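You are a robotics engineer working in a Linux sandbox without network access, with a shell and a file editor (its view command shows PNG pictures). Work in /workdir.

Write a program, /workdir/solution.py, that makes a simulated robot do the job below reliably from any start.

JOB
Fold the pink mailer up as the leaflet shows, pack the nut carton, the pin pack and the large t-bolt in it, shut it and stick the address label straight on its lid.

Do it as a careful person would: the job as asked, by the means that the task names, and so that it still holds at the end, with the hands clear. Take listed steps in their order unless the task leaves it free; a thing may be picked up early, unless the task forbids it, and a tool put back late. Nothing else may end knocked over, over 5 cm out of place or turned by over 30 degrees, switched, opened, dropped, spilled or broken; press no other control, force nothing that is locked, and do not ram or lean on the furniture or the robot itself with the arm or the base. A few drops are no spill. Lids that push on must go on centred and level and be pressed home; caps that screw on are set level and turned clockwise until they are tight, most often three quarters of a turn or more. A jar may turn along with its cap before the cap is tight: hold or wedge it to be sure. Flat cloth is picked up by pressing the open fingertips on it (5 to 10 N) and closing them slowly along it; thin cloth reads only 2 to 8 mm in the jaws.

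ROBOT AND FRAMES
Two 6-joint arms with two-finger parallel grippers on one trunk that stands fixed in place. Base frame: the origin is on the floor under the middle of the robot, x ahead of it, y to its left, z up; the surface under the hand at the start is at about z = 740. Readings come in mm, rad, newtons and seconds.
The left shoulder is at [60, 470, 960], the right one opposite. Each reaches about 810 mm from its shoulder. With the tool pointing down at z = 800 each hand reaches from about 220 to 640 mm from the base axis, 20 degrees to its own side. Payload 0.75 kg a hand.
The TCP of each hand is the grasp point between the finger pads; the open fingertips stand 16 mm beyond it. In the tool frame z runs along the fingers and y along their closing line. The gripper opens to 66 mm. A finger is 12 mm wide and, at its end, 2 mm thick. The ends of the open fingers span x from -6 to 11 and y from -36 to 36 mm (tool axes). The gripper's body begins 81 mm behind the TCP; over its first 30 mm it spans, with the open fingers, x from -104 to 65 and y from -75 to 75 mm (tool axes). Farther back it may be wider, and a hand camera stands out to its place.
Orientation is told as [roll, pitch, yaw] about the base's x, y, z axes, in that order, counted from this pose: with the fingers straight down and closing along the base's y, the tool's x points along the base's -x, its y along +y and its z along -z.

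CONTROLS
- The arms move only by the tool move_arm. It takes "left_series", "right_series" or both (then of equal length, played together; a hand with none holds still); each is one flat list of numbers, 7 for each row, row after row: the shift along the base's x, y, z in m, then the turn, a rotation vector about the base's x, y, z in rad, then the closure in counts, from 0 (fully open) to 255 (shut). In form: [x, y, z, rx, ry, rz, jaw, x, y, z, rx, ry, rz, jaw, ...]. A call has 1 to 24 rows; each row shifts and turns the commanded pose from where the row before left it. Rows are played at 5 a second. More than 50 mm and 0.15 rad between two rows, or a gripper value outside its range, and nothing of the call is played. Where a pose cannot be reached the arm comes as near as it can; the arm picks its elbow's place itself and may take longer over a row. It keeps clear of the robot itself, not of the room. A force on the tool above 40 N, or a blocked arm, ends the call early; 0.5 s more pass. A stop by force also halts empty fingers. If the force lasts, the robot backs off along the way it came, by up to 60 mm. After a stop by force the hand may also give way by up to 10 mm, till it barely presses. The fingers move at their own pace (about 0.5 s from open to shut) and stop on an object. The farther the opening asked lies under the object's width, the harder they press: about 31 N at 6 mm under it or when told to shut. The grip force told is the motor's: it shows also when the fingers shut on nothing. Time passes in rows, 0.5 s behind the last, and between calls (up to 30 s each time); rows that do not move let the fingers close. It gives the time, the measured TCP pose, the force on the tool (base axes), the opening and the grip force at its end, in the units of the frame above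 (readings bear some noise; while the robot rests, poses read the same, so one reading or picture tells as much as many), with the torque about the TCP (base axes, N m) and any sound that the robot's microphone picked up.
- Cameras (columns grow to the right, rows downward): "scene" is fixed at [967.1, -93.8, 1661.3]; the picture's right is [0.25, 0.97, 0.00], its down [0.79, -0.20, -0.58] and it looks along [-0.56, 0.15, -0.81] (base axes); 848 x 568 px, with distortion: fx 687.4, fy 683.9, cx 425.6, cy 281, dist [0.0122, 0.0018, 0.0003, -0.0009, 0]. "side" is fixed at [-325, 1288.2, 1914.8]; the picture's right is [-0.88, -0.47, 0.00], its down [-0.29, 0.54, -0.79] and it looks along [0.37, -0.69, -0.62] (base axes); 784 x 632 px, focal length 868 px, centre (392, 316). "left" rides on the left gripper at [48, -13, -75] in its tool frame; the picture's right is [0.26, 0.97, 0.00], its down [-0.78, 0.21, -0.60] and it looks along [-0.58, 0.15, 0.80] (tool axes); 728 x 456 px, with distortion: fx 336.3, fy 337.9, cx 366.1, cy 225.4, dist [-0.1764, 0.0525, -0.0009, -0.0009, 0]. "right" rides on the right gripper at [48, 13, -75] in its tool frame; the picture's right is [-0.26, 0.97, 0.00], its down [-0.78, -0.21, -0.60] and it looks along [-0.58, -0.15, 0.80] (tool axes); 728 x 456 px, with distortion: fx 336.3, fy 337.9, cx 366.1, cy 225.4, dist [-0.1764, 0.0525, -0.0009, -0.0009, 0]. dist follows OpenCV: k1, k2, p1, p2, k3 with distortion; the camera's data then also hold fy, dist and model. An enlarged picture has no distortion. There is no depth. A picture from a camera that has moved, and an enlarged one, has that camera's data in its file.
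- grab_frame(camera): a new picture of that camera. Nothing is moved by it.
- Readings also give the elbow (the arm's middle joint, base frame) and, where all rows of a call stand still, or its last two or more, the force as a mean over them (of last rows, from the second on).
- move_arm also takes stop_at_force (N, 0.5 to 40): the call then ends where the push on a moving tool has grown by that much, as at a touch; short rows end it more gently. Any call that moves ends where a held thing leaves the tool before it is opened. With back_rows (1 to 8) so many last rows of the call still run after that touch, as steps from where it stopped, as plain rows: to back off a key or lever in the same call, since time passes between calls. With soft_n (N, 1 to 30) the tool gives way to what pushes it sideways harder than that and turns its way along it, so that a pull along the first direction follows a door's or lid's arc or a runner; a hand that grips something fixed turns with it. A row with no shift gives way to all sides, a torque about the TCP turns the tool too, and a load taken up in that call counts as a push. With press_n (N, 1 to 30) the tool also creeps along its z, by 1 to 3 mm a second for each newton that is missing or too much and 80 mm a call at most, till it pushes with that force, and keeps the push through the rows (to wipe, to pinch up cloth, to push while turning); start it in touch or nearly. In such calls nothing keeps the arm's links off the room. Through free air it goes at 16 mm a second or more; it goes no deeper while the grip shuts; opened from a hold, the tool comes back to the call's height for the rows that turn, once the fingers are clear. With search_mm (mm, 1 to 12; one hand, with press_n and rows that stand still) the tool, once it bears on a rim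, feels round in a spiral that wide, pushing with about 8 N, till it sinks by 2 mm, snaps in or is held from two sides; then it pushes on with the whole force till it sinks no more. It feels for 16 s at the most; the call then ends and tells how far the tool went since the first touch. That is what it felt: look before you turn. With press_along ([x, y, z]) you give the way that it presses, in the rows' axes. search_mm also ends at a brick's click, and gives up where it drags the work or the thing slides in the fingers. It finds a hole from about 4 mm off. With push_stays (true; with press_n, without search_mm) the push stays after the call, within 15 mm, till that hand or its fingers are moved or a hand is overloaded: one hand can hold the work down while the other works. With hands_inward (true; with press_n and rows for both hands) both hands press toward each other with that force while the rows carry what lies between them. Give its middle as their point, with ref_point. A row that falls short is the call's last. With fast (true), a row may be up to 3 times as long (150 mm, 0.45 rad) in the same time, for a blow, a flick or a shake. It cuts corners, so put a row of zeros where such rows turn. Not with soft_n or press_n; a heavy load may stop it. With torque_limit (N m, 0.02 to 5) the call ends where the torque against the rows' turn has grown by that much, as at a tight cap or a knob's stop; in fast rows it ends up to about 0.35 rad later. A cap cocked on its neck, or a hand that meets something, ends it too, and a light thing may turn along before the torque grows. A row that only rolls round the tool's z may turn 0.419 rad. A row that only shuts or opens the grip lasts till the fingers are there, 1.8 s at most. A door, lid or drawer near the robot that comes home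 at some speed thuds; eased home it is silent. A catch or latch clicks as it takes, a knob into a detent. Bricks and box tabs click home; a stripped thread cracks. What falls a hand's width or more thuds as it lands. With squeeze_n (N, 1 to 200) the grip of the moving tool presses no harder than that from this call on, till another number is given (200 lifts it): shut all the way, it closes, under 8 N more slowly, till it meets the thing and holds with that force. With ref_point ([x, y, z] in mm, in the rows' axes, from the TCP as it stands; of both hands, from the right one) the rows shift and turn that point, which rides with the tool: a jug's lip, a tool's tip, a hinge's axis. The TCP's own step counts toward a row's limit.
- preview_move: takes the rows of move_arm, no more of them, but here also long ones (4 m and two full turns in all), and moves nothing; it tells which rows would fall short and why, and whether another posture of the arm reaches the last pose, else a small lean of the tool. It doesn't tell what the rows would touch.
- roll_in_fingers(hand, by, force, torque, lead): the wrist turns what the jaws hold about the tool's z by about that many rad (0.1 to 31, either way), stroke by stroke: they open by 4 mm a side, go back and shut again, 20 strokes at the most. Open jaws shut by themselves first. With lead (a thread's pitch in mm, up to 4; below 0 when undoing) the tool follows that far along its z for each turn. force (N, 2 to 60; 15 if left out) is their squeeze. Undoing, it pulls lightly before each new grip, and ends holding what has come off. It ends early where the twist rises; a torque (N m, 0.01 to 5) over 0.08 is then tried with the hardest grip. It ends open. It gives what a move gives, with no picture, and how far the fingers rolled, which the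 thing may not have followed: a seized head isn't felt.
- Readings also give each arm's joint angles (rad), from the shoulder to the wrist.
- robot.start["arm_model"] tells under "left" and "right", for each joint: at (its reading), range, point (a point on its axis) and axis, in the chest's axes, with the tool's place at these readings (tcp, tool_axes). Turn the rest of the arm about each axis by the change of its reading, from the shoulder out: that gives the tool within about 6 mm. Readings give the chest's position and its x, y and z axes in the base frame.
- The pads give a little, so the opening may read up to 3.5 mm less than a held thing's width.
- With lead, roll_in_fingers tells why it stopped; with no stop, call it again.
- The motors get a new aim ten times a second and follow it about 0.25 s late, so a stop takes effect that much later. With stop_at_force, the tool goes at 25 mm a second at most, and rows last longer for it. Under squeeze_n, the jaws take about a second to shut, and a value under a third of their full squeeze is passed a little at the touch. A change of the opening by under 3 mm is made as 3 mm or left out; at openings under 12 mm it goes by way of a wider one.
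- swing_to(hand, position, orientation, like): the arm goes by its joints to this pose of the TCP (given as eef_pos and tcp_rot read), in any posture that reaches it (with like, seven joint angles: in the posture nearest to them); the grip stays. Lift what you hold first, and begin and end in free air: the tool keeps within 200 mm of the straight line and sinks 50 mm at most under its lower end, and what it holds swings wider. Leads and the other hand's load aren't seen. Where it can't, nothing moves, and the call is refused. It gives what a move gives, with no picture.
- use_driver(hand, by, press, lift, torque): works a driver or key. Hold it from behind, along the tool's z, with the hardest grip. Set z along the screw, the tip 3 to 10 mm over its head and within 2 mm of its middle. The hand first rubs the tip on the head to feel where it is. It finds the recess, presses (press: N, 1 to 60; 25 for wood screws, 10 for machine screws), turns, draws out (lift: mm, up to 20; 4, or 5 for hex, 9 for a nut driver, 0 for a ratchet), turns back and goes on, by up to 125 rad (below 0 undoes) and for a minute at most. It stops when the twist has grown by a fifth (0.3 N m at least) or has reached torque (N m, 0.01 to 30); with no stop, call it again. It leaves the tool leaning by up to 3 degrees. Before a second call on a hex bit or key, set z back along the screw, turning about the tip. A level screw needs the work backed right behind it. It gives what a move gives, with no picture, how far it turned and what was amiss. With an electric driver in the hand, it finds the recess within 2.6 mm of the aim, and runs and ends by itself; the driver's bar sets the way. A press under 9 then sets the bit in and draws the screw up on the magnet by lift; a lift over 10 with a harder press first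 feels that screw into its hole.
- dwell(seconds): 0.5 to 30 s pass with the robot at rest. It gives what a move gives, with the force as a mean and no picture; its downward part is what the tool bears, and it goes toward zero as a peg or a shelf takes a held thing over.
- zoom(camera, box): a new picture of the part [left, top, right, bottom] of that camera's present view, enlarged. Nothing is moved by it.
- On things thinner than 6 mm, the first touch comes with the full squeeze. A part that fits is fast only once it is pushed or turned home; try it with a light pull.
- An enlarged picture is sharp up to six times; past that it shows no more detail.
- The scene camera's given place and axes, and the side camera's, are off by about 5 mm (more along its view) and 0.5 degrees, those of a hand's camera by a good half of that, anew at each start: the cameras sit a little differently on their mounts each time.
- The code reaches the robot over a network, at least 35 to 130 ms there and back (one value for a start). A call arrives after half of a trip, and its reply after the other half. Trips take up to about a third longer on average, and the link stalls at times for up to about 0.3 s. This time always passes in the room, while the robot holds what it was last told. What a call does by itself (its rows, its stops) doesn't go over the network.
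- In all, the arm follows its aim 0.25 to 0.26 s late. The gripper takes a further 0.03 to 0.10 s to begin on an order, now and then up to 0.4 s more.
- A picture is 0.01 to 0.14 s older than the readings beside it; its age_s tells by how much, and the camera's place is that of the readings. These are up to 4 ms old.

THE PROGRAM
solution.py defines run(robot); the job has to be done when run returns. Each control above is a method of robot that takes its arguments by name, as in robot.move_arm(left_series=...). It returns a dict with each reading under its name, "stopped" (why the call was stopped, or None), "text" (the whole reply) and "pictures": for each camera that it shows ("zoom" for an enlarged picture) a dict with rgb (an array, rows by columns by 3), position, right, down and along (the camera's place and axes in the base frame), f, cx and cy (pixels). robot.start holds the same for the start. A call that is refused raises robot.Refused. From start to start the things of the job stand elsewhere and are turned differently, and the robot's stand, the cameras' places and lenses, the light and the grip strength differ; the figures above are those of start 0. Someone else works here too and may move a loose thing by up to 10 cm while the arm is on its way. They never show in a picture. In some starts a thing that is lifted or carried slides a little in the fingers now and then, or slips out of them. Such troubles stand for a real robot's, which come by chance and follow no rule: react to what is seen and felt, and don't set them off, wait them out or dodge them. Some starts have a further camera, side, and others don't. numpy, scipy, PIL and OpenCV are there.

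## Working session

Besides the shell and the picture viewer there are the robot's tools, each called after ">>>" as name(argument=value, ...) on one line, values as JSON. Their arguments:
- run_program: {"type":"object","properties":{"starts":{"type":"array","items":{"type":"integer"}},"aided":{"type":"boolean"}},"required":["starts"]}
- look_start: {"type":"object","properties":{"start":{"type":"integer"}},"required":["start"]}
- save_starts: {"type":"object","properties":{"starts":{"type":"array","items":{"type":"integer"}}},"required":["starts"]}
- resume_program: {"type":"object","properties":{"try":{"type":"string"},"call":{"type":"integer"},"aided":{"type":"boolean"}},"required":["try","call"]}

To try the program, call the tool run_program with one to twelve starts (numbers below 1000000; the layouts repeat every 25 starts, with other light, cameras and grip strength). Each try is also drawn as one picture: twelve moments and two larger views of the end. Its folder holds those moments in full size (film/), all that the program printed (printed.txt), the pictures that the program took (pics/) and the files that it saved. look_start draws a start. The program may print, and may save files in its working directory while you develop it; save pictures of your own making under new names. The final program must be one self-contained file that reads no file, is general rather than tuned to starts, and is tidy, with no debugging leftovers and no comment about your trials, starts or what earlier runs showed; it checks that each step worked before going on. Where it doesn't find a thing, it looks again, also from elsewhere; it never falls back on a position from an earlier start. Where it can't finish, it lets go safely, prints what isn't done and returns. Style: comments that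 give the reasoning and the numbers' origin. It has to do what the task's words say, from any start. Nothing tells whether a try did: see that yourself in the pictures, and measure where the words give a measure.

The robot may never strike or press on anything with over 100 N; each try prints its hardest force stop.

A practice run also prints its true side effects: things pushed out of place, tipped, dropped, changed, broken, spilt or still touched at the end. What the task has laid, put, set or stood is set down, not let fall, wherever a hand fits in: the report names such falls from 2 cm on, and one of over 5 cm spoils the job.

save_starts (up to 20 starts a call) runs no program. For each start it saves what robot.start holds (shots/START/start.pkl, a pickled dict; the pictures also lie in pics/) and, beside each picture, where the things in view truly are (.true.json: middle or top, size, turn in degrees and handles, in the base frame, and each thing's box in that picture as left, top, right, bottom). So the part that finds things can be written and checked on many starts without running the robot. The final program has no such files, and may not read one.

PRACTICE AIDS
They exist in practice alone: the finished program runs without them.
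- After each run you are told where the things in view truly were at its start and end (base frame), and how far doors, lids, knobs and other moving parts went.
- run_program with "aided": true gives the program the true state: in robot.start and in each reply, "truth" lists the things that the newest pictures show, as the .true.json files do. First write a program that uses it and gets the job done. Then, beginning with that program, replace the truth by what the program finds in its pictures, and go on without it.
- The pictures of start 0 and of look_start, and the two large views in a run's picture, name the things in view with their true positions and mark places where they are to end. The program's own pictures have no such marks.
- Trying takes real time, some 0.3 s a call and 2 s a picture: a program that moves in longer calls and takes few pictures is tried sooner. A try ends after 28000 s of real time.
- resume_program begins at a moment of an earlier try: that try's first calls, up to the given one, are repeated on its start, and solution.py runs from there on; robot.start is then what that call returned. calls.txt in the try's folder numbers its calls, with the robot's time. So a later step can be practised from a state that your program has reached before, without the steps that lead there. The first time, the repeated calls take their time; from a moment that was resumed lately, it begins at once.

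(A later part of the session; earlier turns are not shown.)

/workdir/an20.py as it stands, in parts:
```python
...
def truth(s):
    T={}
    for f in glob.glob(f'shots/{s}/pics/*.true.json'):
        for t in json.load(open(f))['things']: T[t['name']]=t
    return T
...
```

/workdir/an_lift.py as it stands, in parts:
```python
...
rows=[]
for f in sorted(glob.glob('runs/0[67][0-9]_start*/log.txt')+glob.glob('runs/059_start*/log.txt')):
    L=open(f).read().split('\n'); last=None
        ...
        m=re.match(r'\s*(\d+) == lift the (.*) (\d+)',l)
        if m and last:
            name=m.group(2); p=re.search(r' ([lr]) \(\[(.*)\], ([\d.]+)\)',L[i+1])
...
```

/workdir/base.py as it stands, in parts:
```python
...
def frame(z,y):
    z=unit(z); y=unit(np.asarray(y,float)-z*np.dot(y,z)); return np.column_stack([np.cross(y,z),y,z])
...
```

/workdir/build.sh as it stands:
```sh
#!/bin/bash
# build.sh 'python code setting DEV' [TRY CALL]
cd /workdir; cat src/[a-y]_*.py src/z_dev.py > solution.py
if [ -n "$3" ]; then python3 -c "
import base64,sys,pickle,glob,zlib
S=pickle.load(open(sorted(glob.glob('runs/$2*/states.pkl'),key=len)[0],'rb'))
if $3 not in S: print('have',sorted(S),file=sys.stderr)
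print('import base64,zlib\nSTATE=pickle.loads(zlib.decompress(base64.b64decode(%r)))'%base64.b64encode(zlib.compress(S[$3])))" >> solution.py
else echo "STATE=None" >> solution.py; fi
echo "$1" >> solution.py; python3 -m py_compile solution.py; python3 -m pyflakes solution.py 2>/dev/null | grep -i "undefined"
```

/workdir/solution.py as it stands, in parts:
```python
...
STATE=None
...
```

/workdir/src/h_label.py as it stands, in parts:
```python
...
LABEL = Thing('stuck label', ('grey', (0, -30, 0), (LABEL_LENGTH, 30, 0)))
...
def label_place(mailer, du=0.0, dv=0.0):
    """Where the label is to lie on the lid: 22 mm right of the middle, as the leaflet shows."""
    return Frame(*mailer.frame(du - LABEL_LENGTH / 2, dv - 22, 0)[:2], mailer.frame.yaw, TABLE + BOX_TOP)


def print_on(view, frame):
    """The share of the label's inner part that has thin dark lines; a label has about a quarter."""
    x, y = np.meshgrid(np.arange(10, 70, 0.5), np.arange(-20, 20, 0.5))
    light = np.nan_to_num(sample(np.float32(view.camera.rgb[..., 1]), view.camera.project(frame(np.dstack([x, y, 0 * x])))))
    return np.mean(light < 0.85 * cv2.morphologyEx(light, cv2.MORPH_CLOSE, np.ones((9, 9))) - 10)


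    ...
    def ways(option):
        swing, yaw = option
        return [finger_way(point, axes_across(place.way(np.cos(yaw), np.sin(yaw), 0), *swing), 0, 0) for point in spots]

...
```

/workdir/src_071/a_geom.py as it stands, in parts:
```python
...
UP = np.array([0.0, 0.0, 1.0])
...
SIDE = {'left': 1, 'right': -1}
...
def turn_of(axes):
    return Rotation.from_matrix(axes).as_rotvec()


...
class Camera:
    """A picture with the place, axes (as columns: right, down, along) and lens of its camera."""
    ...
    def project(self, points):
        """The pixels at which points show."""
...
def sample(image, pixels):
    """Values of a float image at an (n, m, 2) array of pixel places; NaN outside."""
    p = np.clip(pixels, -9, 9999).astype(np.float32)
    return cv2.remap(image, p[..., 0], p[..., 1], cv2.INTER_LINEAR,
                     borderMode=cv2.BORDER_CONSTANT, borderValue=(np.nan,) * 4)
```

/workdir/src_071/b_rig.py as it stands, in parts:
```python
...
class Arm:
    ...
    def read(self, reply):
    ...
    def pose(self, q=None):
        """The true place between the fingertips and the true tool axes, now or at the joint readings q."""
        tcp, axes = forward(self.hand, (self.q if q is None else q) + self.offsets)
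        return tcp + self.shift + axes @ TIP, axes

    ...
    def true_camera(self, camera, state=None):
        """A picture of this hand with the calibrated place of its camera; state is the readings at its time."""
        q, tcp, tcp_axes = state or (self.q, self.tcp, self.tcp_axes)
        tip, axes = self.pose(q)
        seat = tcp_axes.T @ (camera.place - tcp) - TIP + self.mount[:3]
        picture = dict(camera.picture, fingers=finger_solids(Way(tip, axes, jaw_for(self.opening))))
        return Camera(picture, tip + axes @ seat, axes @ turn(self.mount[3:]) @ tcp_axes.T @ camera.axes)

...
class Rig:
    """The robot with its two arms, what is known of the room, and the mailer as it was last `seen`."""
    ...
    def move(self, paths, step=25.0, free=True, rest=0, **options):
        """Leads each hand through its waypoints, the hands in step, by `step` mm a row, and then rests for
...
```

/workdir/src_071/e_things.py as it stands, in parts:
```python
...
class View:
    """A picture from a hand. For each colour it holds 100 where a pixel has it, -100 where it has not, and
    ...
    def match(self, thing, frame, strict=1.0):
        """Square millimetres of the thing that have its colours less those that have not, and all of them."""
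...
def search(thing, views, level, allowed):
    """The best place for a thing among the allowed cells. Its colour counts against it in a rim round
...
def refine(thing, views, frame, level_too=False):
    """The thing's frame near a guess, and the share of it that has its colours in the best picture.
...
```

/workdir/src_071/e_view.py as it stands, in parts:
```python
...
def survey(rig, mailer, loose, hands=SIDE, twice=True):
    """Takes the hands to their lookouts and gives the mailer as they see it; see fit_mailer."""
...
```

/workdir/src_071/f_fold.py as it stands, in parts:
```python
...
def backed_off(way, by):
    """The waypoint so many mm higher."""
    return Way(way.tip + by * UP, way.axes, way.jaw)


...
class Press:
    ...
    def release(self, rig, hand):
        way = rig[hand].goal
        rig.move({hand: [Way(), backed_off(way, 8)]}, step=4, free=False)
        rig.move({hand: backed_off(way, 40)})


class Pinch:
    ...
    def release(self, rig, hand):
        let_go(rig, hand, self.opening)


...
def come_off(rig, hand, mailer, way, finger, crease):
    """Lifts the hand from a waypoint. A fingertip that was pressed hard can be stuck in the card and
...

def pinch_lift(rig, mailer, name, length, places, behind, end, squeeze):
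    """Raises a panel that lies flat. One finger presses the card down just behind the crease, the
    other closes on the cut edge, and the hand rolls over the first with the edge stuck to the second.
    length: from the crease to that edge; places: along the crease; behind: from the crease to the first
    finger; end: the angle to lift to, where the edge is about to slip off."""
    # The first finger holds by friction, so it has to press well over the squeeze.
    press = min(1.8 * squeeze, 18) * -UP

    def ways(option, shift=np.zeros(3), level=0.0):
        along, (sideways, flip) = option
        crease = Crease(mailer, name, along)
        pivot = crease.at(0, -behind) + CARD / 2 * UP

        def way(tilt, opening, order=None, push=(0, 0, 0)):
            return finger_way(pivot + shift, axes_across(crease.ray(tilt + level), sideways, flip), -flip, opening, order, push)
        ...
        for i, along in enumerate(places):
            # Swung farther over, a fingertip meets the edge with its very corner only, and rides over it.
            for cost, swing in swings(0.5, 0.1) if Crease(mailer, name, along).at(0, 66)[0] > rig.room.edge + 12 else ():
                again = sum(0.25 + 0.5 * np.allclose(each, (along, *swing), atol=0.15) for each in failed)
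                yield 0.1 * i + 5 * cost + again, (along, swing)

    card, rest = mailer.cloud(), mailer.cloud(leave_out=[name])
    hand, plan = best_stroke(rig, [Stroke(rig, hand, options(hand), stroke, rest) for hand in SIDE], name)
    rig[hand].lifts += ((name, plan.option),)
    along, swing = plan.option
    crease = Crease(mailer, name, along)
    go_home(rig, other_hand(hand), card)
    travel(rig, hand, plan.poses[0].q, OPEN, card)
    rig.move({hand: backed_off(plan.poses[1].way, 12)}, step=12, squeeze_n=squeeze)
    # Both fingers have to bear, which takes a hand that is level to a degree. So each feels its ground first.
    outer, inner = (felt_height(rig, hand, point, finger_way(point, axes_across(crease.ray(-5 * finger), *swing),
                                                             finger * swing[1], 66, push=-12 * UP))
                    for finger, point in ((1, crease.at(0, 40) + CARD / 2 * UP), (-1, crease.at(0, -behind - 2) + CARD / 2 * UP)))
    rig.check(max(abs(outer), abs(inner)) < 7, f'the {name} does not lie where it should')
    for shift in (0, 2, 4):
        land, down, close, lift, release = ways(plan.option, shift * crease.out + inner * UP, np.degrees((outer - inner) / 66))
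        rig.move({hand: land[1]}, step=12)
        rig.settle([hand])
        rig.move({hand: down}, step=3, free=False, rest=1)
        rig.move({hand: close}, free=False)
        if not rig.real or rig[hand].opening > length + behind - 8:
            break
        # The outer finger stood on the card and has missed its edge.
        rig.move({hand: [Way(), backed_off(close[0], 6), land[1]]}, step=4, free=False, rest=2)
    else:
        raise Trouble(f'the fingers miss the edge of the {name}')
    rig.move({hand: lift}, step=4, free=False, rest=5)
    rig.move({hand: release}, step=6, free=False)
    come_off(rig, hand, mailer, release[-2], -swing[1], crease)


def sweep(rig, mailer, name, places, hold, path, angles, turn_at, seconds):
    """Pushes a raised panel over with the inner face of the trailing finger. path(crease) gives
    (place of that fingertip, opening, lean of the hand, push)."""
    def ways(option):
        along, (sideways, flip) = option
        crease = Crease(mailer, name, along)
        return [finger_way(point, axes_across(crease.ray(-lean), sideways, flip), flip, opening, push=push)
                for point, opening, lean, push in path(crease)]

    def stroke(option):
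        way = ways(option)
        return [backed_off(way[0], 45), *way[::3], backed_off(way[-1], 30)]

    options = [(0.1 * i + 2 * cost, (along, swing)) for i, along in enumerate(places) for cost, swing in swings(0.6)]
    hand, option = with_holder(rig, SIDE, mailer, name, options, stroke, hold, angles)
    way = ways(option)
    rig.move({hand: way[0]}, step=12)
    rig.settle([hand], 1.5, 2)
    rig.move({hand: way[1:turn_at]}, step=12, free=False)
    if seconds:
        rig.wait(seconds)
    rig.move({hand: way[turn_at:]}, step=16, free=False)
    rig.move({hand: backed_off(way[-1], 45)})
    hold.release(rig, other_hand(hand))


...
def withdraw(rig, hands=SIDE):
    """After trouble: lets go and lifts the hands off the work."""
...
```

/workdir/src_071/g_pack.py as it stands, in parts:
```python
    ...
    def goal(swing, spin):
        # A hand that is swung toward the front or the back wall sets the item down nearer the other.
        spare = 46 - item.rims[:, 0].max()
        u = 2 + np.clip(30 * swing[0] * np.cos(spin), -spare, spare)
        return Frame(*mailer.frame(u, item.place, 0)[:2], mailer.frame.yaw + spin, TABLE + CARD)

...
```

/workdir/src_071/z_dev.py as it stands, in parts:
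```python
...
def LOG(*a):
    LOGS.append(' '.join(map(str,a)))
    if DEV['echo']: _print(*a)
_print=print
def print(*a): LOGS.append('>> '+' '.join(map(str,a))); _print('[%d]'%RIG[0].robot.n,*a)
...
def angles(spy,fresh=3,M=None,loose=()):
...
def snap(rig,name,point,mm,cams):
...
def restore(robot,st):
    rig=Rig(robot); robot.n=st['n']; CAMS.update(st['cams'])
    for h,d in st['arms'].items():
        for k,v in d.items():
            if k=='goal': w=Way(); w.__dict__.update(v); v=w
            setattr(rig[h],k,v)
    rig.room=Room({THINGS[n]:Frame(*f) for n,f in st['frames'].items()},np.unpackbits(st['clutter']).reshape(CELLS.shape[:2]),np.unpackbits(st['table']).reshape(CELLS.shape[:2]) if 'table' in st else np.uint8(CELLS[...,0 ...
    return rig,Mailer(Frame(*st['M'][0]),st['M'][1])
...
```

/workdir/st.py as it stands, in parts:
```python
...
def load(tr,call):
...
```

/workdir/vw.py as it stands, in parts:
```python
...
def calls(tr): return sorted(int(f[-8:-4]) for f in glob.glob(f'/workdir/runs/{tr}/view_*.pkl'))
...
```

```bash
cd /workdir; export PYTHONPATH=$PYTHONPATH:/workdir; cat > an_label.py <<'EOF'
from st import *
import json,re
def cam(p):
    j=json.load(open(p.replace('.png','.json'))); j['rgb']=cv2.imread(p)[...,::-1].copy(); return Camera(j)
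ims=[]
for d in sorted(glob.glob('runs/07[01]_*')+glob.glob('runs/063_*')+glob.glob('runs/062_*')):
    L=open(d+'/log.txt').read()
    if 'press the label down 1' not in L: continue
    P=sorted(glob.glob(d+'/pics/*.png'),key=lambda p:int(re.search(r'pics/(\d+)',p)[1]))
    call=int(re.search(r'(\d+) == press the label down 1',L)[1]); rig,M=load(d[5:],call)
    views=[View(rig[h].true_camera(cam(p))) for h,p in zip(SIDE,P[-4:-2])]
    seen,share=refine(LABEL,views,label_place(M))
    print(d[5:],'%.2f'%share,'ink',' '.join('%.2f'%print_on(v,seen) for v in views),end=' | ')
    x,y=np.meshgrid(np.arange(0,80,.5),np.arange(-30,30,.5))
    ims.append(np.vstack([np.uint8(np.nan_to_num(sample(np.float32(v.camera.rgb[...,::-1]),v.camera.project(seen(np.dstack([x,y,0*x])))))) for v in views]))
ims+=[0*ims[0]]*(-len(ims)%10)
cv2.imwrite('v/a.png',np.vstack([np.hstack(ims[i:i+10]) for i in range(0,len(ims),10)]))
EOF
rm -f v/a.png; python an_label.py; sed -i "s/        if m and last:/        if m and last and m.group(2)!='back':/" an_lift.py; echo; python an_lift.py front | cut -c1-120
```

```text
062_start37 0.98 ink 0.18 0.30 | 062_start40 0.96 ink 0.27 0.20 | 062_start42 0.96 ink 0.21 0.32 | 062_start44 0.96 ink 0.25 0.26 | 062_start45 0.97 ink 0.19 0.27 | 062_start46 0.96 ink 0.26 0.31 | 062_start47 0.95 ink 0.28 0.25 | 063_start53 0.96 ink 0.24 0.27 | 063_start56 0.94 ink 0.28 0.30 | 063_start57 0.95 ink 0.27 0.29 | 063_start62 0.96 ink 0.29 0.29 | 063_start63 0.97 ink 0.20 0.31 | 063_start64 0.97 ink 0.16 0.24 | 063_start68 0.97 ink 0.27 0.25 | 070_start75 0.97 ink 0.26 0.28 | 070_start77 0.98 ink 0.23 0.26 | 070_start81 0.97 ink 0.25 0.31 | 070_start83 0.96 ink 0.27 0.28 | 070_start85 0.95 ink 0.20 0.30 | 070_start99 0.97 ink 0.27 0.29 | 071_start1005 0.97 ink 0.26 0.30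 | 071_start142 0.96 ink 0.26 0.22 | 071_start20024 0.96 ink 0.27 0.31 | 071_start304 0.95 ink 0.28 0.27 | 071_start33316 0.96 ink 0.24 0.29 | 071_start4051 0.97 ink 0.22 0.28 | 071_start611 0.95 ink 0.27 0.30 | 071_start777773 0.97 ink 0.00 0.00 | 071_start90009 0.97 ink 0.24 0.26 | 
front l 059_start7 1 [260.   3.] -10.7 -65.0, -0.2, 1.0 0 0 19 [1.7, 1.1]
front l 071_start90009 1 [262.   4.] -10.4 -65.0, -0.1, 1.0 2 1 22 [1.4, 0.8]
front l 070_start75 1 [275.  12.] -13.4 -40.0, -0.2, 1.0 3 0 22 [0.9, 0.4]
front l 060_start23 2 [260.  19.] -10.8 -65.0, -0.2, 1.0 4 -12 19 [-0.6, 1.0]
front l 060_start23 1 [260.  19.] -10.9 -65.0, -0.2, 1.0 5 0 22 [1.3, 1.0]
front l 063_start53 1 [267.  15.] -16.1 -40.0, -0.2, 1.0 5 2 23 [1.9, 1.2]
front l 062_start44 1 [264.   3.] -11.0 -65.0, -0.1, 1.0 7 1 20 [0.6, 0.7]
front l 063_start56 1 [245.  18.] -17.6 -65.0, -0.2, -1.0 7 -2 18 [-0.5, 0.0]
front l 071_start90009 2 [261.   4.] -10.6 -65.0, -0.1, -1.0 7 0 21 [0.9, 1.1]
front l 059_start9 1 [259.   8.] -12.0 -65.0, -0.1, 1.0 8 -12 22 [1.8, 2.4]
front l 070_start79 1 [250.  -2.] -19.8 -65.0, -0.2, 1.0 8 0 22 [1.8, 0.9]
front l 071_start777773 1 [265.  27.] -10.0 -65.0, -0.0, -1.0 8 0 20 [0.1, 0.2]
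front l 059_start11 1 [265.  19.] -15.4 -40.0, -0.2, 1.0 9 -6 29 [0.3, 0.0]
front l 060_start23 3 [272.  22.] -12.1 -40.0, -0.2, 1.0 9 -7 21 [0.8, 0.5]
front l 070_start81 1 [248.  14.] -18.2 -65.0, -0.1, 1.0 9 0 23 [0.3, 0.5]
front l 062_start45 1 [264.  30.] -20.5 -40.0, -0.2, 1.0 10 -6 23 [1.6, 1.9]
front l 063_start62 1 [243.   5.] -18.8 -65.0, -0.5, 1.0 11 0 20 [1.1, 1.2]
front l 060_start16 1 [256.  17.] -21.0 -40.0, -0.2, 1.0 12 -2 20 [0.1, 0.6]
front l 060_start19 1 [264.   4.] -11.4 -40.0, -0.2, 1.0 12 -1 22 [-0.4, 0.3]
front l 059_start10 1 [253.  -6.] -18.2 -65.0, -0.2, 1.0 13 -1 19 [0.9, 1.0]
front l 062_start47 1 [264.   4.] -17.5 -65.0, -0.2, 1.0 13 -1 20 [0.6, 1.6]
front l 070_start85 1 [257.  -0.] -18.5 -65.0, -0.2, 1.0 13 -5 22 [-0.1, 0.0]
front l 071_start33316 1 [257.  20.] -20.6 -40.0, -0.2, 1.0 13 -1 23 [0.5, 0.8]
front l 071_start4051 1 [266. -13.] -17.1 -65.0, -0.3, 1.0 13 0 20 [1.7, 1.1]
front l 071_start611 1 [264.  16.] -16.0 -40.0, -0.2, 1.0 13 -1 21 [0.6, 0.4]
front l 062_start37 1 [240.   4.] -18.1 -65.0, -0.5, 1.0 14 0 22 [1.3, 1.4]
front l 063_start53 2 [266.  16.] -16.2 -40.0, -0.2, 1.0 14 -3 23 [1.4, 1.5]
front l 070_start80 1 [240.  -5.] -25.2 -65.0, -0.2, 1.0 14 0 21 [1.7, 1.4]
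front l 059_start7 2 [260.   2.] -10.4 -65.0, -0.2, 1.0 15 1 22 [0.8, 1.5]
front l 063_start57 1 [258.   4.] -10.7 -65.0, -0.2, 1.0 15 -2 22 [0.4, 0.6]
front l 070_start75 2 [275.  12.] -13.6 -65.0, -0.1, 1.0 15 -2 23 [0.7, 0.3]
front l 062_start40 1 [266.  13.] -17.5 -65.0, -0.2, 1.0 16 -1 20 [1.6, 1.6]
front l 071_start304 1 [250.   3.] -22.2 -65.0, -0.2, 1.0 16 1 23 [1.3, 1.8]
front r 059_start1 1 [274.   3.] -29.7 -40.0, 0.2, 1.0 0 0 17 [-1.1, -1.2]
front r 059_start14 1 [ 302. -104.] 6.8 40.0, -0.0, 1.0 0 1 20 [0.2, -0.2]
front r 059_start13 1 [250. -81.] -27.2 -40.0, -0.0, 1.0 1 0 17 [1.6, 1.7]
front r 059_start8 1 [274.  -4.] -29.8 -40.0, 0.2, 1.0 1 1 17 [-0.6, -0.9]
front r 062_start49 1 [237. -75.] -26.0 -65.0, -0.0, 1.0 1 0 21 [-0.5, -0.4]
front r 063_start68 1 [248. -90.] -31.0 -40.0, -0.0, 1.0 1 -3 21 [0.7, 0.3]
front r 063_start74 1 [251. -74.] -23.3 -40.0, -0.0, 1.0 1 2 19 [0.2, -0.4]
front r 070_start99 4 [279. -27.] -35.4 -40.0, 0.1, 1.0 1 0 21 [0.3, -0.1]
front r 071_start20024 3 [251. -65.] -30.3 -65.0, -0.0, 1.0 1 1 21 [-0.1, -0.5]
front r 071_start20024 4 [249. -67.] -29.8 -40.0, -0.2, 1.0 1 -1 21 [-0.2, -0.2]
front r 070_start99 5 [278. -29.] -35.4 -40.0, 0.1, 1.0 2 0 20 [-0.0, 0.3]
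front r 070_start99 7 [276. -28.] -35.0 -40.0, 0.1, 1.0 2 0 21 [0.3, 0.3]
front r 071_start142 4 [297. -48.] -27.3 -40.0, 0.3, 1.0 2 0 21 [-1.6, -1.8]
front r 071_start20024 1 [255. -62.] -31.0 -40.0, -0.0, 1.0 2 0 21 [-0.5, -0.2]
front r 071_start20024 2 [253. -65.] -30.5 -40.0, 0.2, 1.0 2 1 21 [-1.4, -1.1]
front r 071_start20024 6 [246. -72.] -28.8 -40.0, -0.0, 1.0 2 -1 21 [-0.5, -0.6]
front r 071_start20024 9 [238. -69.] -34.7 -65.0, 0.2, 1.0 2 -2 19 [-1.0, -0.9]
front r 059_start8 2 [272.  -5.] -29.4 -40.0, 0.2, 1.0 3 -6 17 [-1.0, 0.1]
front r 070_start99 1 [283. -26.] -36.2 -40.0, 0.1, 1.0 3 1 21 [0.5, 0.1]
front r 070_start99 3 [280. -26.] -35.8 -40.0, 0.1, 1.0 3 -1 21 [-0.1, -0.2]
front r 071_start142 2 [292. -42.] -29.8 -40.0, 0.1, 1.0 3 -7 25 [-1.0, -0.8]
front r 071_start142 3 [300. -44.] -28.2 40.0, -0.2, 1.0 3 0 21 [-0.2, -0.3]
front r 071_start20024 5 [247. -71.] -29.3 -65.0, 0.2, 1.0 3 1 21 [-0.7, -1.4]
front r 071_start20024 7 [245. -75.] -28.5 -65.0, -0.0, 1.0 3 8 25 [-0.9, 0.1]
front r 071_start20024 8 [239. -69.] -35.1 -40.0, -0.2, 1.0 3 1 21 [-0.4, 0.2]
front r 062_start42 1 [292. -40.] -29.2 40.0, -0.1, 1.0 4 -1 21 [0.1, 0.7]
front r 070_start99 2 [281. -26.] -35.8 -40.0, 0.1, 1.0 4 2 21 [0.2, -0.1]
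front r 071_start142 1 [295. -42.] -30.0 40.0, -0.0, 1.0 4 2 21 [-0.2, -0.4]
front r 070_start99 6 [277. -29.] -35.3 -40.0, 0.1, 1.0 5 1 21 [-0.0, -0.2]
front r 063_start74 2 [249. -75.] -22.8 -40.0, -0.1, 1.0 6 1 18 [-0.1, 0.2]
front r 062_start49 2 [237. -75.] -26.0 -65.0, -0.0, 1.0 7 0 18 [-0.6, 0.0]
front r 059_start13 2 [249. -85.] -26.5 -40.0, -0.1, 1.0 8 0 20 [1.9, 1.9]
front r 062_start42 2 [292. -41.] -28.8 40.0, -0.1, 1.0 8 2 21 [0.3, 0.3]
front r 070_start99 8 [276. -29.] -34.9 -40.0, 0.1, 1.0 8 0 19 [0.3, 0.2]
front r 060_start13 1 [246. -82.] -25.9 -65.0, -0.0, 1.0 9 0 20 [1.7, 1.5]
front r 063_start68 2 [249. -94.] -30.6 -40.0, -0.0, 1.0 9 -1 19 [0.9, 0.3]
front r 071_start1005 1 [279.  21.] -37.2 -40.0, 0.3, 1.0 9 -2 18 [-0.4, 0.1]
front r 059_start1 2 [273.   2.] -29.7 -40.0, 0.2, 1.0 10 1 20 [-2.1, -0.7]
front r 062_start46 1 [284. -50.] -28.5 -40.0, 0.1, 1.0 10 1 21 [-0.2, 0.2]
front r 071_start20024 10 [240. -69.] -34.5 -65.0, -0.2, 1.0 11 -5 20 [0.0, -0.3]
front r 059_start8 3 [276. -11.] -30.0 -40.0, 0.2, 1.0 12 0 17 [-0.8, -0.4]
front r 060_start18 1 [249. -98.] -27.5 -40.0, -0.0, 1.0 12 -2 17 [0.9, 1.1]
front r 060_start22 1 [272.   6.] -18.3 -40.0, 0.3, 1.0 12 -1 20 [1.0, 1.0]
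front r 063_start63 1 [236. -93.] -25.1 -65.0, -0.2, 1.0 12 -3 21 [1.9, 1.3]
front r 070_start77 1 [275.  -7.] -11.6 40.0, -0.1, 1.0 12 -1 21 [-0.3, -0.3]
front r 070_start83 1 [264. -32.] 13.1 40.0, 0.1, -1.0 12 -2 22 [1.4, 1.3]
front r 063_start64 1 [ 302. -108.] 6.3 65.0, -0.0, 1.0 14 0 20 [0.4, 0.5]
front r 071_start142 5 [297. -49.] -27.0 65.0, -0.2, 1.0 14 3 21 [-0.7, 0.0]
front r 059_start14 2 [ 301. -104.] 6.7 65.0, -0.0, 1.0 15 1 20 [-0.1, 0.4]
```

View /workdir/v/a.png

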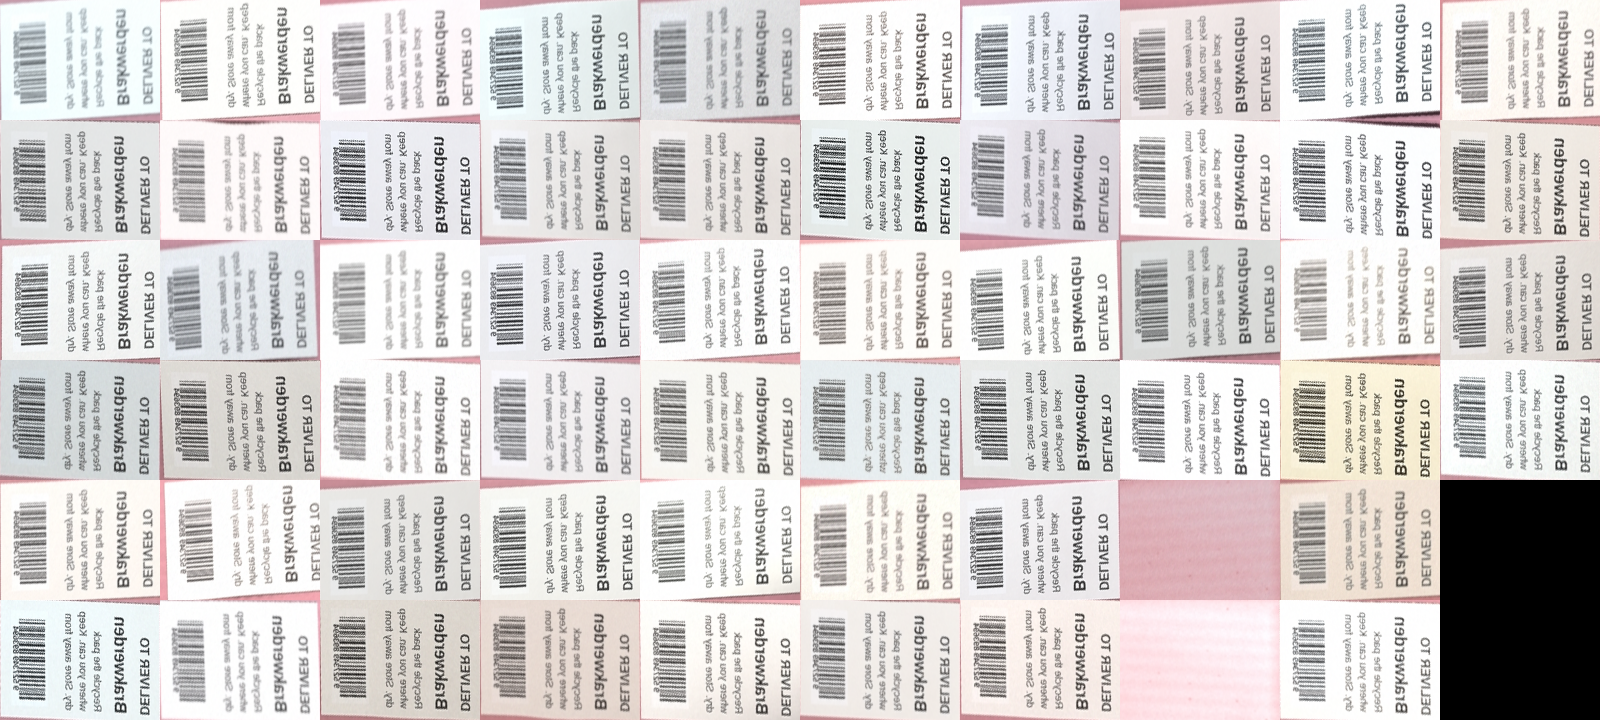

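```bash
cd /workdir; cp src/h_label.py /tmp/h_label_ok.py; cat > an_calls.py <<'EOF'
import sys,re
C={int(l.split()[0]):(float(l.split()[1]),l.split()[3]) for l in open(f'runs/{sys.argv[1]}/calls.txt') if re.match(r'\d+ [\d.]+ s ',l)}
L=open(f'runs/{sys.argv[1]}/log.txt').read().split('\n')
for i,l in enumerate(L):
    m=re.match(r'\s*(\d+) == '+sys.argv[2]+r' \d',l)
    if m:
        e=next(x for x in L[i:] if ' seen ' in x); a,b=int(m[1]),int(e.split()[0])
        print(' '.join('%.1f'%(C[k][0]-C[k-1][0]) if C[k][1]=='move_arm' else '|' for k in range(a+1,b+1)),e.split(')')[1][:14])
EOF
python an_calls.py 071_start20024 'lift the front'; echo; python an_calls.py 070_start99 'lift the front'; echo; python an_calls.py 071_start142 'lift the front'; echo; for s in 304 4051 611 33316; do python an_calls.py 071_start$s 'lift the front'; done; echo; python an_calls.py 071_start1005 'fold the left wing'; grep -c "left the" runs/071_start20024/log.txt; sed -n '/lift the front 1$/,/lift the front 3/p' runs/071_start20024/log.txt | cut -c1-150
```

```text
5.8 1.2 1.8 0.9 1.8 0.9 1.1 1.1 1.0 1.0 1.5 1.7 5.5 1.2 1.9 1.2 | 4.9 1.3 | |  front=2 sh [0
5.4 1.2 1.9 0.8 1.9 0.8 1.1 1.1 1.0 1.1 1.4 1.6 5.5 1.2 1.9 1.2 | 4.4 1.3 | |  front=2 sh [0
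6.1 1.2 1.9 0.8 1.9 0.8 1.1 1.1 1.0 1.1 1.4 1.6 5.5 1.2 1.9 1.2 | 5.1 1.3 | |  front=1 sh [0
6.1 1.2 1.8 1.0 1.8 0.9 1.0 1.0 1.1 1.0 1.5 1.6 5.5 1.2 2.1 1.2 | 5.3 1.3 | |  front=1 sh [0
5.7 1.2 1.8 0.9 1.8 0.9 1.0 1.0 1.1 1.0 1.5 1.6 5.5 1.2 1.8 1.3 | 4.7 1.2 | |  front=3 sh [0
5.6 1.2 1.9 0.8 1.9 0.8 1.0 1.1 1.0 1.1 1.4 1.7 5.4 1.3 1.8 1.2 | 4.6 1.3 | |  front=2 sh [0
6.1 1.2 1.9 0.8 1.9 0.8 1.1 1.0 1.1 1.0 1.4 1.7 5.4 1.3 1.8 1.3 | 1.5 4.2 1.3 | 5.1 1.2 | |  front=3 sh [0
6.4 1.2 1.8 0.9 1.8 0.9 1.1 1.1 1.0 1.0 1.5 2.2 5.5 1.2 1.9 1.2 | 5.1 1.3 | |  front=3 sh [0
5.8 1.3 1.8 0.8 1.9 0.8 1.3 1.0 1.5 1.6 5.5 1.2 1.8 1.3 | 4.5 1.3 | |  front=2 sh [0
7.0 1.2 1.9 0.8 1.9 0.8 1.2 1.0 1.0 1.5 1.6 5.5 1.2 1.9 1.2 | 5.4 1.3 | |  front=11 sh [

6.4 1.2 1.8 0.9 1.8 0.8 1.1 1.0 1.0 1.0 1.5 1.6 5.4 1.3 1.8 1.2 | 5.1 1.2 | |  front=3 sh [0
5.7 1.2 1.8 0.9 1.8 0.8 1.0 1.2 1.0 1.0 1.4 1.7 5.4 1.2 1.9 1.2 | 5.0 1.3 | |  front=4 sh [0
5.7 1.3 1.8 0.8 1.8 0.9 1.0 1.0 1.0 1.1 1.4 1.6 5.5 1.2 1.8 1.2 | 5.1 1.2 | |  front=3 sh [0
6.1 1.2 1.9 0.8 1.8 0.9 1.0 1.0 1.0 1.1 1.4 1.7 5.4 1.3 1.8 1.2 | 5.1 1.2 | |  front=1 sh [0
6.0 1.2 1.8 0.8 1.9 0.8 1.0 1.1 1.0 1.4 1.6 5.5 1.2 1.8 1.2 | 5.1 1.2 | |  front=2 sh [0
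5.9 1.2 1.9 0.8 1.8 0.8 1.1 1.0 1.0 1.1 1.4 1.6 5.4 1.2 1.9 1.2 | 5.2 1.2 | |  front=5 sh [0
6.1 1.2 1.9 0.9 1.9 0.8 1.1 1.0 1.1 1.0 1.4 1.7 5.4 1.2 1.9 1.2 | 5.1 1.2 | |  front=2 sh [0
6.2 1.2 1.8 1.0 1.8 0.8 1.0 1.1 1.4 1.6 5.5 1.2 1.8 1.2 | 5.1 1.2 | |  front=8 sh [0

4.7 1.2 1.7 0.8 1.8 0.8 0.9 1.0 1.0 0.9 1.4 1.6 5.4 1.1 1.8 1.2 | 3.9 1.1 | |  front=4 sh [0
5.1 1.2 1.8 0.8 1.7 0.8 1.0 1.0 0.9 1.0 1.4 1.5 5.4 1.2 1.8 1.1 | 1.4 4.2 1.1 | 4.6 1.2 | |  front=3 sh [0
5.1 1.2 1.7 0.8 1.8 0.8 1.0 0.9 1.0 1.0 1.3 1.6 5.4 1.2 1.8 1.1 | 4.4 1.2 | |  front=3 sh [0
4.9 1.1 1.8 0.8 1.7 0.8 1.2 0.9 1.0 1.0 1.4 1.6 5.3 1.2 1.8 1.2 | 4.2 1.2 | |  front=2 sh [0
4.9 1.1 1.8 0.8 1.7 0.8 1.0 0.9 1.0 1.4 1.6 5.3 1.2 0.8 | | 2.4 1.4 4.2 | |  front=14 sh [

6.3 1.2 1.2 1.9 0.9 1.8 0.9 1.1 1.0 1.0 1.0 1.5 1.6 5.4 1.2 1.8 1.3 | 5.4 1.3 1.2 | |  front=16 sh [
6.2 1.2 1.2 1.8 0.8 1.8 0.8 1.0 1.4 1.5 5.5 1.2 1.8 1.2 | 5.4 1.2 1.2 | |  front=13 sh [
6.4 1.6 1.1 1.8 0.8 2.3 0.7 1.0 1.0 1.3 1.6 5.7 1.6 1.8 1.2 | 5.4 1.6 1.2 | |  front=13 sh [
6.5 1.4 1.3 1.8 0.8 2.4 0.8 1.2 1.0 1.1 1.0 1.4 1.6 5.5 1.2 1.8 1.3 | 5.5 1.4 1.2 | |  front=13 sh [

7.0 1.4 1.7 1.0 1.6 1.3 5.5 3.1 1.3 1.0 5.5 2.3 2.4 2.1 1.4 5.5 2.7 1.2 5.5 1.5 1.3 | |  lw=0 lid=-1 s
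7.1 1.4 1.9 1.0 1.7 1.2 5.5 3.0 1.3 1.0 5.5 2.3 2.4 2.1 1.4 5.5 2.6 1.3 5.5 1.4 1.3 | |  lw=1 lid=-1 s
7.4 1.4 1.6 1.1 1.0 1.7 1.2 5.5 3.1 1.2 1.1 5.4 2.3 2.4 2.1 1.4 5.5 3.1 1.2 5.5 1.4 1.3 | |  lw=1 lid=-2 s
7.1 1.3 1.6 1.1 1.0 1.7 1.2 5.6 3.0 1.3 1.0 5.5 2.2 2.5 2.0 1.5 5.5 3.2 1.3 5.5 1.2 1.3 | |  lw=1 lid=-1 s
7.5 1.2 1.7 1.0 1.1 1.6 1.3 5.5 3.2 1.3 1.0 5.5 2.2 2.5 2.0 1.7 5.4 3.1 1.2 5.7 1.2 1.2 | |  lw=1 lid=-1 s
7.0 1.3 1.6 1.1 1.1 1.7 1.2 5.5 3.1 1.2 1.1 5.4 2.3 2.5 2.0 1.5 5.4 3.1 1.2 5.5 1.4 1.2 | |  lw=2 lid=-2 s
7.2 1.3 1.6 1.1 1.6 1.3 3.8 1.3 1.0 5.5 2.2 2.5 2.0 1.5 3.7 1.2 5.5 1.2 1.3 | |  lw=19 lid=11 
6.4 1.6 1.8 1.0 1.1 1.6 1.3 5.6 1.5 1.2 1.1 5.4 2.3 2.4 2.1 1.4 5.5 1.9 1.3 5.5 1.6 1.3 | |  lw=101 lid=7 
1
 136 == lift the front 1
     plan front r ([-40.0, -0.0, 1.0], 0.0)
       felt -0.5
       felt -0.2
 157  290s seen (321.7 -105.6 -30.5) front=2 sh [0.97, 0.97]
 157 == lift the front 2
     plan front r ([-40.0, 0.2, 1.0], 0.5)
       felt -1.4
       felt -1.1
 178  325s seen (320.5 -105.1 -30.3) front=2 sh [0.97, 0.98]
 178 == lift the front 3
```

```bash
cd /workdir; cat > dev_lift.txt <<'EOF'
def tilt_err(rig,h):
    a=rig[h]; p,R=a.pose(); return 'rot %s q-end %s'%(np.degrees(DEV['M'].frame.axes.T@turn_of(R@a.goal.axes.T)),((a.q-a.end)*1000).round())
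_m2=Rig.move
def _m3(rig,paths,*a,**k):
    f=sys._getframe(1)
    if not(rig.real and f.f_code.co_name=='pinch_lift'): return _m2(rig,paths,*a,**k)
    (h,ways),=paths.items(); lift=ways is f.f_locals.get('lift')
    chunks=[ways[:2],ways[2:4],ways[4:6],ways[6:]] if lift else [ways]
    for c in chunks:
        _m2(rig,{h:c},*a,**dict(k,rest=k.get('rest',0)*(c is chunks[-1])))
        t=''
        if lift or ways is f.f_locals.get('close'):
            snap(rig,'lift',rig[h].pose()[0],60,DEV['cams']); t=rig.robot.truth.get('front wall',{}).get('now')
        p=rig[h]; LOG(rig.robot.n,f.f_lineno,'dP',DEV['M'].frame.axes.T@(p.pose()[0]-p.goal.tip),'F',(DEV['M'].frame.axes.T@p.force).round(),'op %.1f'%p.opening,tilt_err(rig,h),t)
Rig.move=_m3
def go(robot):
    rig,M=restore(robot,STATE); DEV['M']=M
    for k in range(DEV['n']):
        pinch_lift(rig,M,'front',58.3,(-40,40,-65,65),3.5,35,11); M=survey(rig,M,{'front':(-9,40)})
        if M.angles['front']>6.5: break
DEV.update(run=go,echo=True,n=2,cams=('scene',))
EOF
./build.sh "$(cat dev_lift.txt)" 071_start20024 136
```

```text
(no output)
```

>>> resume_program(try="071_start20024", call=136, aided=true)

```text
start 20024: the program ran to its end; ended at 327 s after 56 calls; force stops 0; side effects: none; picture: runs/072_start20024/film.png
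truly, at the start (base frame, mm): pink mailer middle [325.0, -203.0, 741.0], turned -117.0 degrees; nut carton middle [419.0, 157.0, 760.0], turned 174.0 degrees; pink mailer inside top [328.0, -205.0, 742.0], turned -117.0 degrees; pin pack middle [489.0, 153.0, 761.0], turned 174.0 degrees; large t-bolt middle [350.0, 164.0, 760.0], turned 174.0 degrees; address label middle [399.0, -450.0, 815.0], turned -125.0 degrees; pink mailer back wall middle [399.0, -240.0, 741.0], turned to -0.0 degrees (shut 90.0, open 0.0); pink mailer right back ear middle [349.0, -335.0, 741.0], turned to 0.0 degrees (shut 90.0, open 0.0); sample board middle [419.0, 157.0, 749.0], turned 174.0 degrees; pink mailer lid middle [471.0, -276.0, 741.0], turned to -0.0 degrees (shut 90.0, open 0.0); pink mailer right lid wing middle [428.0, -365.0, 741.0], turned to 0.0 degrees (shut 90.0, open 0.0); label feeder middle [434.0, -475.0, 777.0], turned -125.0 degrees; pink mailer right outer wall middle [273.0, -306.0, 741.0], turned to -0.0 degrees (shut 90.0, open 0.0); pink mailer left inner wall middle [404.0, -44.0, 741.0], turned to 0.0 degrees (shut 90.0, open 0.0); pink mailer tuck flap middle [541.0, -311.0, 741.0], turned to -0.0 degrees (shut 90.0, open 0.0); pink mailer right wall top middle [259.0, -334.0, 741.0], turned to 0.0 degrees (shut 90.0, open 0.0)
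truly, at the end (base frame, mm): pink mailer middle [323.0, -108.0, 741.0], turned -119.0 degrees; nut carton middle [419.0, 157.0, 760.0], turned 174.0 degrees; pink mailer inside top [326.0, -110.0, 742.0], turned -119.0 degrees; pin pack middle [489.0, 153.0, 761.0], turned 174.0 degrees; large t-bolt middle [350.0, 164.0, 760.0], turned 174.0 degrees; address label middle [399.0, -450.0, 815.0], turned -125.0 degrees; pink mailer right inner wall middle [237.0, -261.0, 750.0], turned to 18.5 degrees (shut 90.0, open 0.0); pink mailer left front ear middle [304.0, 25.0, 741.0], turned to 0.1 degrees (shut 90.0, open 0.0); pink mailer right wall top middle [251.0, -236.0, 741.0], turned to 0.1 degrees (shut 90.0, open 0.0); pink mailer right back ear middle [341.0, -241.0, 741.0], turned to 0.6 degrees (shut 90.0, open 0.0); sample board middle [419.0, 157.0, 749.0], turned 174.0 degrees; pink mailer left inner wall middle [409.0, 46.0, 749.0], turned to 15.6 degrees (shut 90.0, open 0.0); pink mailer right outer wall middle [266.0, -208.0, 741.0], turned to 0.0 degrees (shut 90.0, open 0.0); pink mailer right lid wing middle [418.0, -275.0, 741.0], turned to 0.9 degrees (shut 90.0, open 0.0); pink mailer left wall top middle [394.0, 20.0, 741.0], turned to -0.1 degrees (shut 90.0, open 0.0); label feeder middle [434.0, -475.0, 777.0], turned -125.0 degrees
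truly, parts that move: pink mailer back wall turns from 90 (shut) to 0 (open) degrees: -0 at the start, -0.2 to -0 on the way, 0 at the end; pink mailer right back ear turns from 90 (shut) to 0 (open) degrees: 0 at the start, 0 to 0.6 on the way, 0.6 at the end; pink mailer lid turns from 90 (shut) to 0 (open) degrees: -0 at the start, -0 to 0.2 on the way, 0.1 at the end; pink mailer right lid wing turns from 90 (shut) to 0 (open) degrees: 0 at the start, 0 to 0.9 on the way, 0.9 at the end; pink mailer right outer wall turns from 90 (shut) to 0 (open) degrees: -0 at the start, -0.1 to 0.6 on the way, 0 at the end; pink mailer left inner wall turns from 90 (shut) to 0 (open) degrees: 0 at the start, 0 to 41.1 on the way, 15.6 at the end; pink mailer tuck flap turns from 90 (shut) to 0 (open) degrees: -0 at the start, -0 to 0.1 on the way, 0.1 at the end; pink mailer right wall top turns from 90 (shut) to 0 (open) degrees: 0 at the start, 0 to 4.5 on the way, 0.1 at the end
     plan front r ([-40.0, -0.0, 1.0], 0.0)
138 1853 dP [ 2.2 -4.7 -4.2] F [1. 0. 3.] op 64.7 rot [-0.8 -0.3  0. ] q-end [-2.  3. 11. -5.  0.  1.] 
       felt -0.8
       felt -0.2
143 1861 dP [-1.7  0.1 -1.1] F [ 2. -8.  2.] op 64.7 rot [-0.4  0.2  0. ] q-end [  2.   7. -10.   5.   9.  -2.] 
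146 1863 dP [ 1.2  1.4 -0.4] F [-0. -7. 26.] op 64.4 rot [-0.1 -0.1  0. ] q-end [ -2.   6. -11.  -1.   7.  -2.] 
148 1864 dP [1.2 1.5 0. ] F [-1.  7. 15.] op 59.4 rot [0.4 0.1 0.1] q-end [-3. -0.  0.  1. -7. -5.] 0.3
150 1871 dP [ 0.8  0.9 -0. ] F [-0.  7. 11.] op 58.6 rot [0.5 0.  0.2] q-end [ -1.  -3.   6.  -1. -12.  -4.] 2.1
152 1871 dP [-0.5 -0.8 -0.5] F [-1.  9. 11.] op 56.0 rot [ 0.  -0.2  0.3] q-end [ 2. -1.  4. -4. -3. -0.] 0.0
154 1871 dP [ 0.9 -2.1 -2.1] F [ -1. -10.  20.] op 45.5 rot [-1.1 -0.4  0.1] q-end [  1.   9. -10. -13.  17.  13.] 0.0
156 1871 dP [ 0.1 -2.  -3.2] F [-1. -5. 18.] op 44.7 rot [-0.7  0.   0.1] q-end [-0.  8. -3. -4.  6.  3.] 0.0
157 1872 dP [-3.4 -3.  -1.8] F [ 1.  7. -5.] op 64.7 rot [-0.5  0.4 -0.3] q-end [ 3. -0. 12.  9. -3.  2.] 
 164  290s seen (324.6 -105.0 -29.1) true (324.0 -107.0 -30.0) t0 front=0/? sh [0.96, 0.97]
     plan front r ([-40.0, 0.2, 1.0], 0.5)
166 1853 dP [ 0.4 -4.6 -1.9] F [-0.  2.  2.] op 64.7 rot [-0.5 -0.3  0. ] q-end [ 2. -3. 14. -8. -2.  7.] 
       felt -0.7
       felt -1.2
171 1861 dP [ 0.6  1.  -1.3] F [ 1. -8.  3.] op 64.7 rot [-0.  -0.1  0.1] q-end [-0.  6. -6. -3.  1. -0.] 
175 1863 dP [ 0.6 -0.3  0.6] F [ -0. -10.  26.] op 65.0 rot [-0.2 -0.1  0.1] q-end [-0. -0. -3. -2.  7. -1.] 
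177 1864 dP [1.  0.1 1. ] F [-1. -2. 28.] op 59.4 rot [-0.3 -0.2  0.1] q-end [-1. -0. -5. -4. 10. -0.] 0.0
179 1871 dP [ 1.1 -0.2  1. ] F [-0.  5. 14.] op 59.4 rot [0.1 0.  0.2] q-end [-3. -4.  4.  3. -2. -8.] 2.2
181 1871 dP [ 5.  -0.9 -0.7] F [0. 2. 9.] op 47.3 rot [-0.2 -0.4 -0.2] q-end [ -7.   0.   1. -11.   2.   4.] 0.9
183 1871 dP [ 4.5 -0.9 -1.2] F [ 0. -9. 22.] op 46.4 rot [-0.7 -0.  -0.2] q-end [-9.  6. -8. -9. 14.  6.] 0.9
185 1871 dP [ 4.5 -0.6 -2.8] F [-0. -8. 21.] op 45.5 rot [-0.6 -0.1 -0.4] q-end [-8.  8. -7. -9.  5.  8.] 0.9
186 1872 dP [-3.  -0.6 -0.1] F [ 3.  8. -4.] op 64.4 rot [-0.1  0.3 -0.4] q-end [ 4. -2.  8. 10. -5.  3.] 
 192  327s seen (322.7 -106.0 -28.6) true (323.0 -108.0 -29.0) t0 front=1/? sh [0.97, 0.97]
end: call 192 t 327 cpu 2 retries [] last None
```

```bash
cd /workdir; python - <<'EOF'
s=open('src/f_fold.py').read(); a=s.index('def pinch_lift'); f=s[a:s.index('def sweep')]
f=f.replace('def pinch_lift(rig, mailer, name, length, places, behind, end, squeeze):','def trial(rig, mailer, name, length, places, behind, end, squeeze, bias=0, fast=4, pr=18):')
f=f.replace('min(1.8 * squeeze, 18) * -UP','pr * -UP').replace('np.degrees((outer - inner) / 66))','np.degrees((outer - inner) / 66) + bias)')
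f=f.replace("    rig[hand].lifts += ((name, plan.option),)\n","")
f=f.replace("    rig.move({hand: lift}, step=4, free=False, rest=5)\n","    op0=rig[hand].opening; rig.move({hand: lift}, step=fast, free=False, rest=1); op1=rig[hand].opening\n")
f=f.replace("    come_off(rig, hand, mailer, release[-2], -swing[1], crease)\n","    rig.move({hand: backed_off(release[-2], 70)})\n    return '%s %.1f>%.1f shift %d felt %.1f'%('HELD' if op1>53 else 'slip',op0,op1,shift,outer-inner)\n")
open('dev_trial.txt','w').write(f)
EOF
cat > dev_lift.txt <<'EOF'
def go(robot):
    rig,M=restore(robot,STATE)
    for rep in range(DEV['n']):
        for v in DEV['vs']:
            k=dict(dict(squeeze=11,behind=3.5),**v)
            try: r=trial(rig,M,'front',58.3,(-40,),k.pop('behind'),20,**k)
            except Trouble as t: r=str(t)[:50]; withdraw(rig)
            M=survey(rig,M,{'front':(-9,40)}); _print(v,r,'front %d'%M.angles['front'],M.frame.origin[:2].round())
DEV.update(run=go,n=3,vs=[dict(bias=-.7),dict(bias=-1.4),dict(squeeze=7),dict(squeeze=15),dict(fast=16),dict(behind=5.5),dict()])
EOF
./build.sh "$(cat dev_trial.txt dev_lift.txt)" 071_start20024 136
```

```text
(no output)
```

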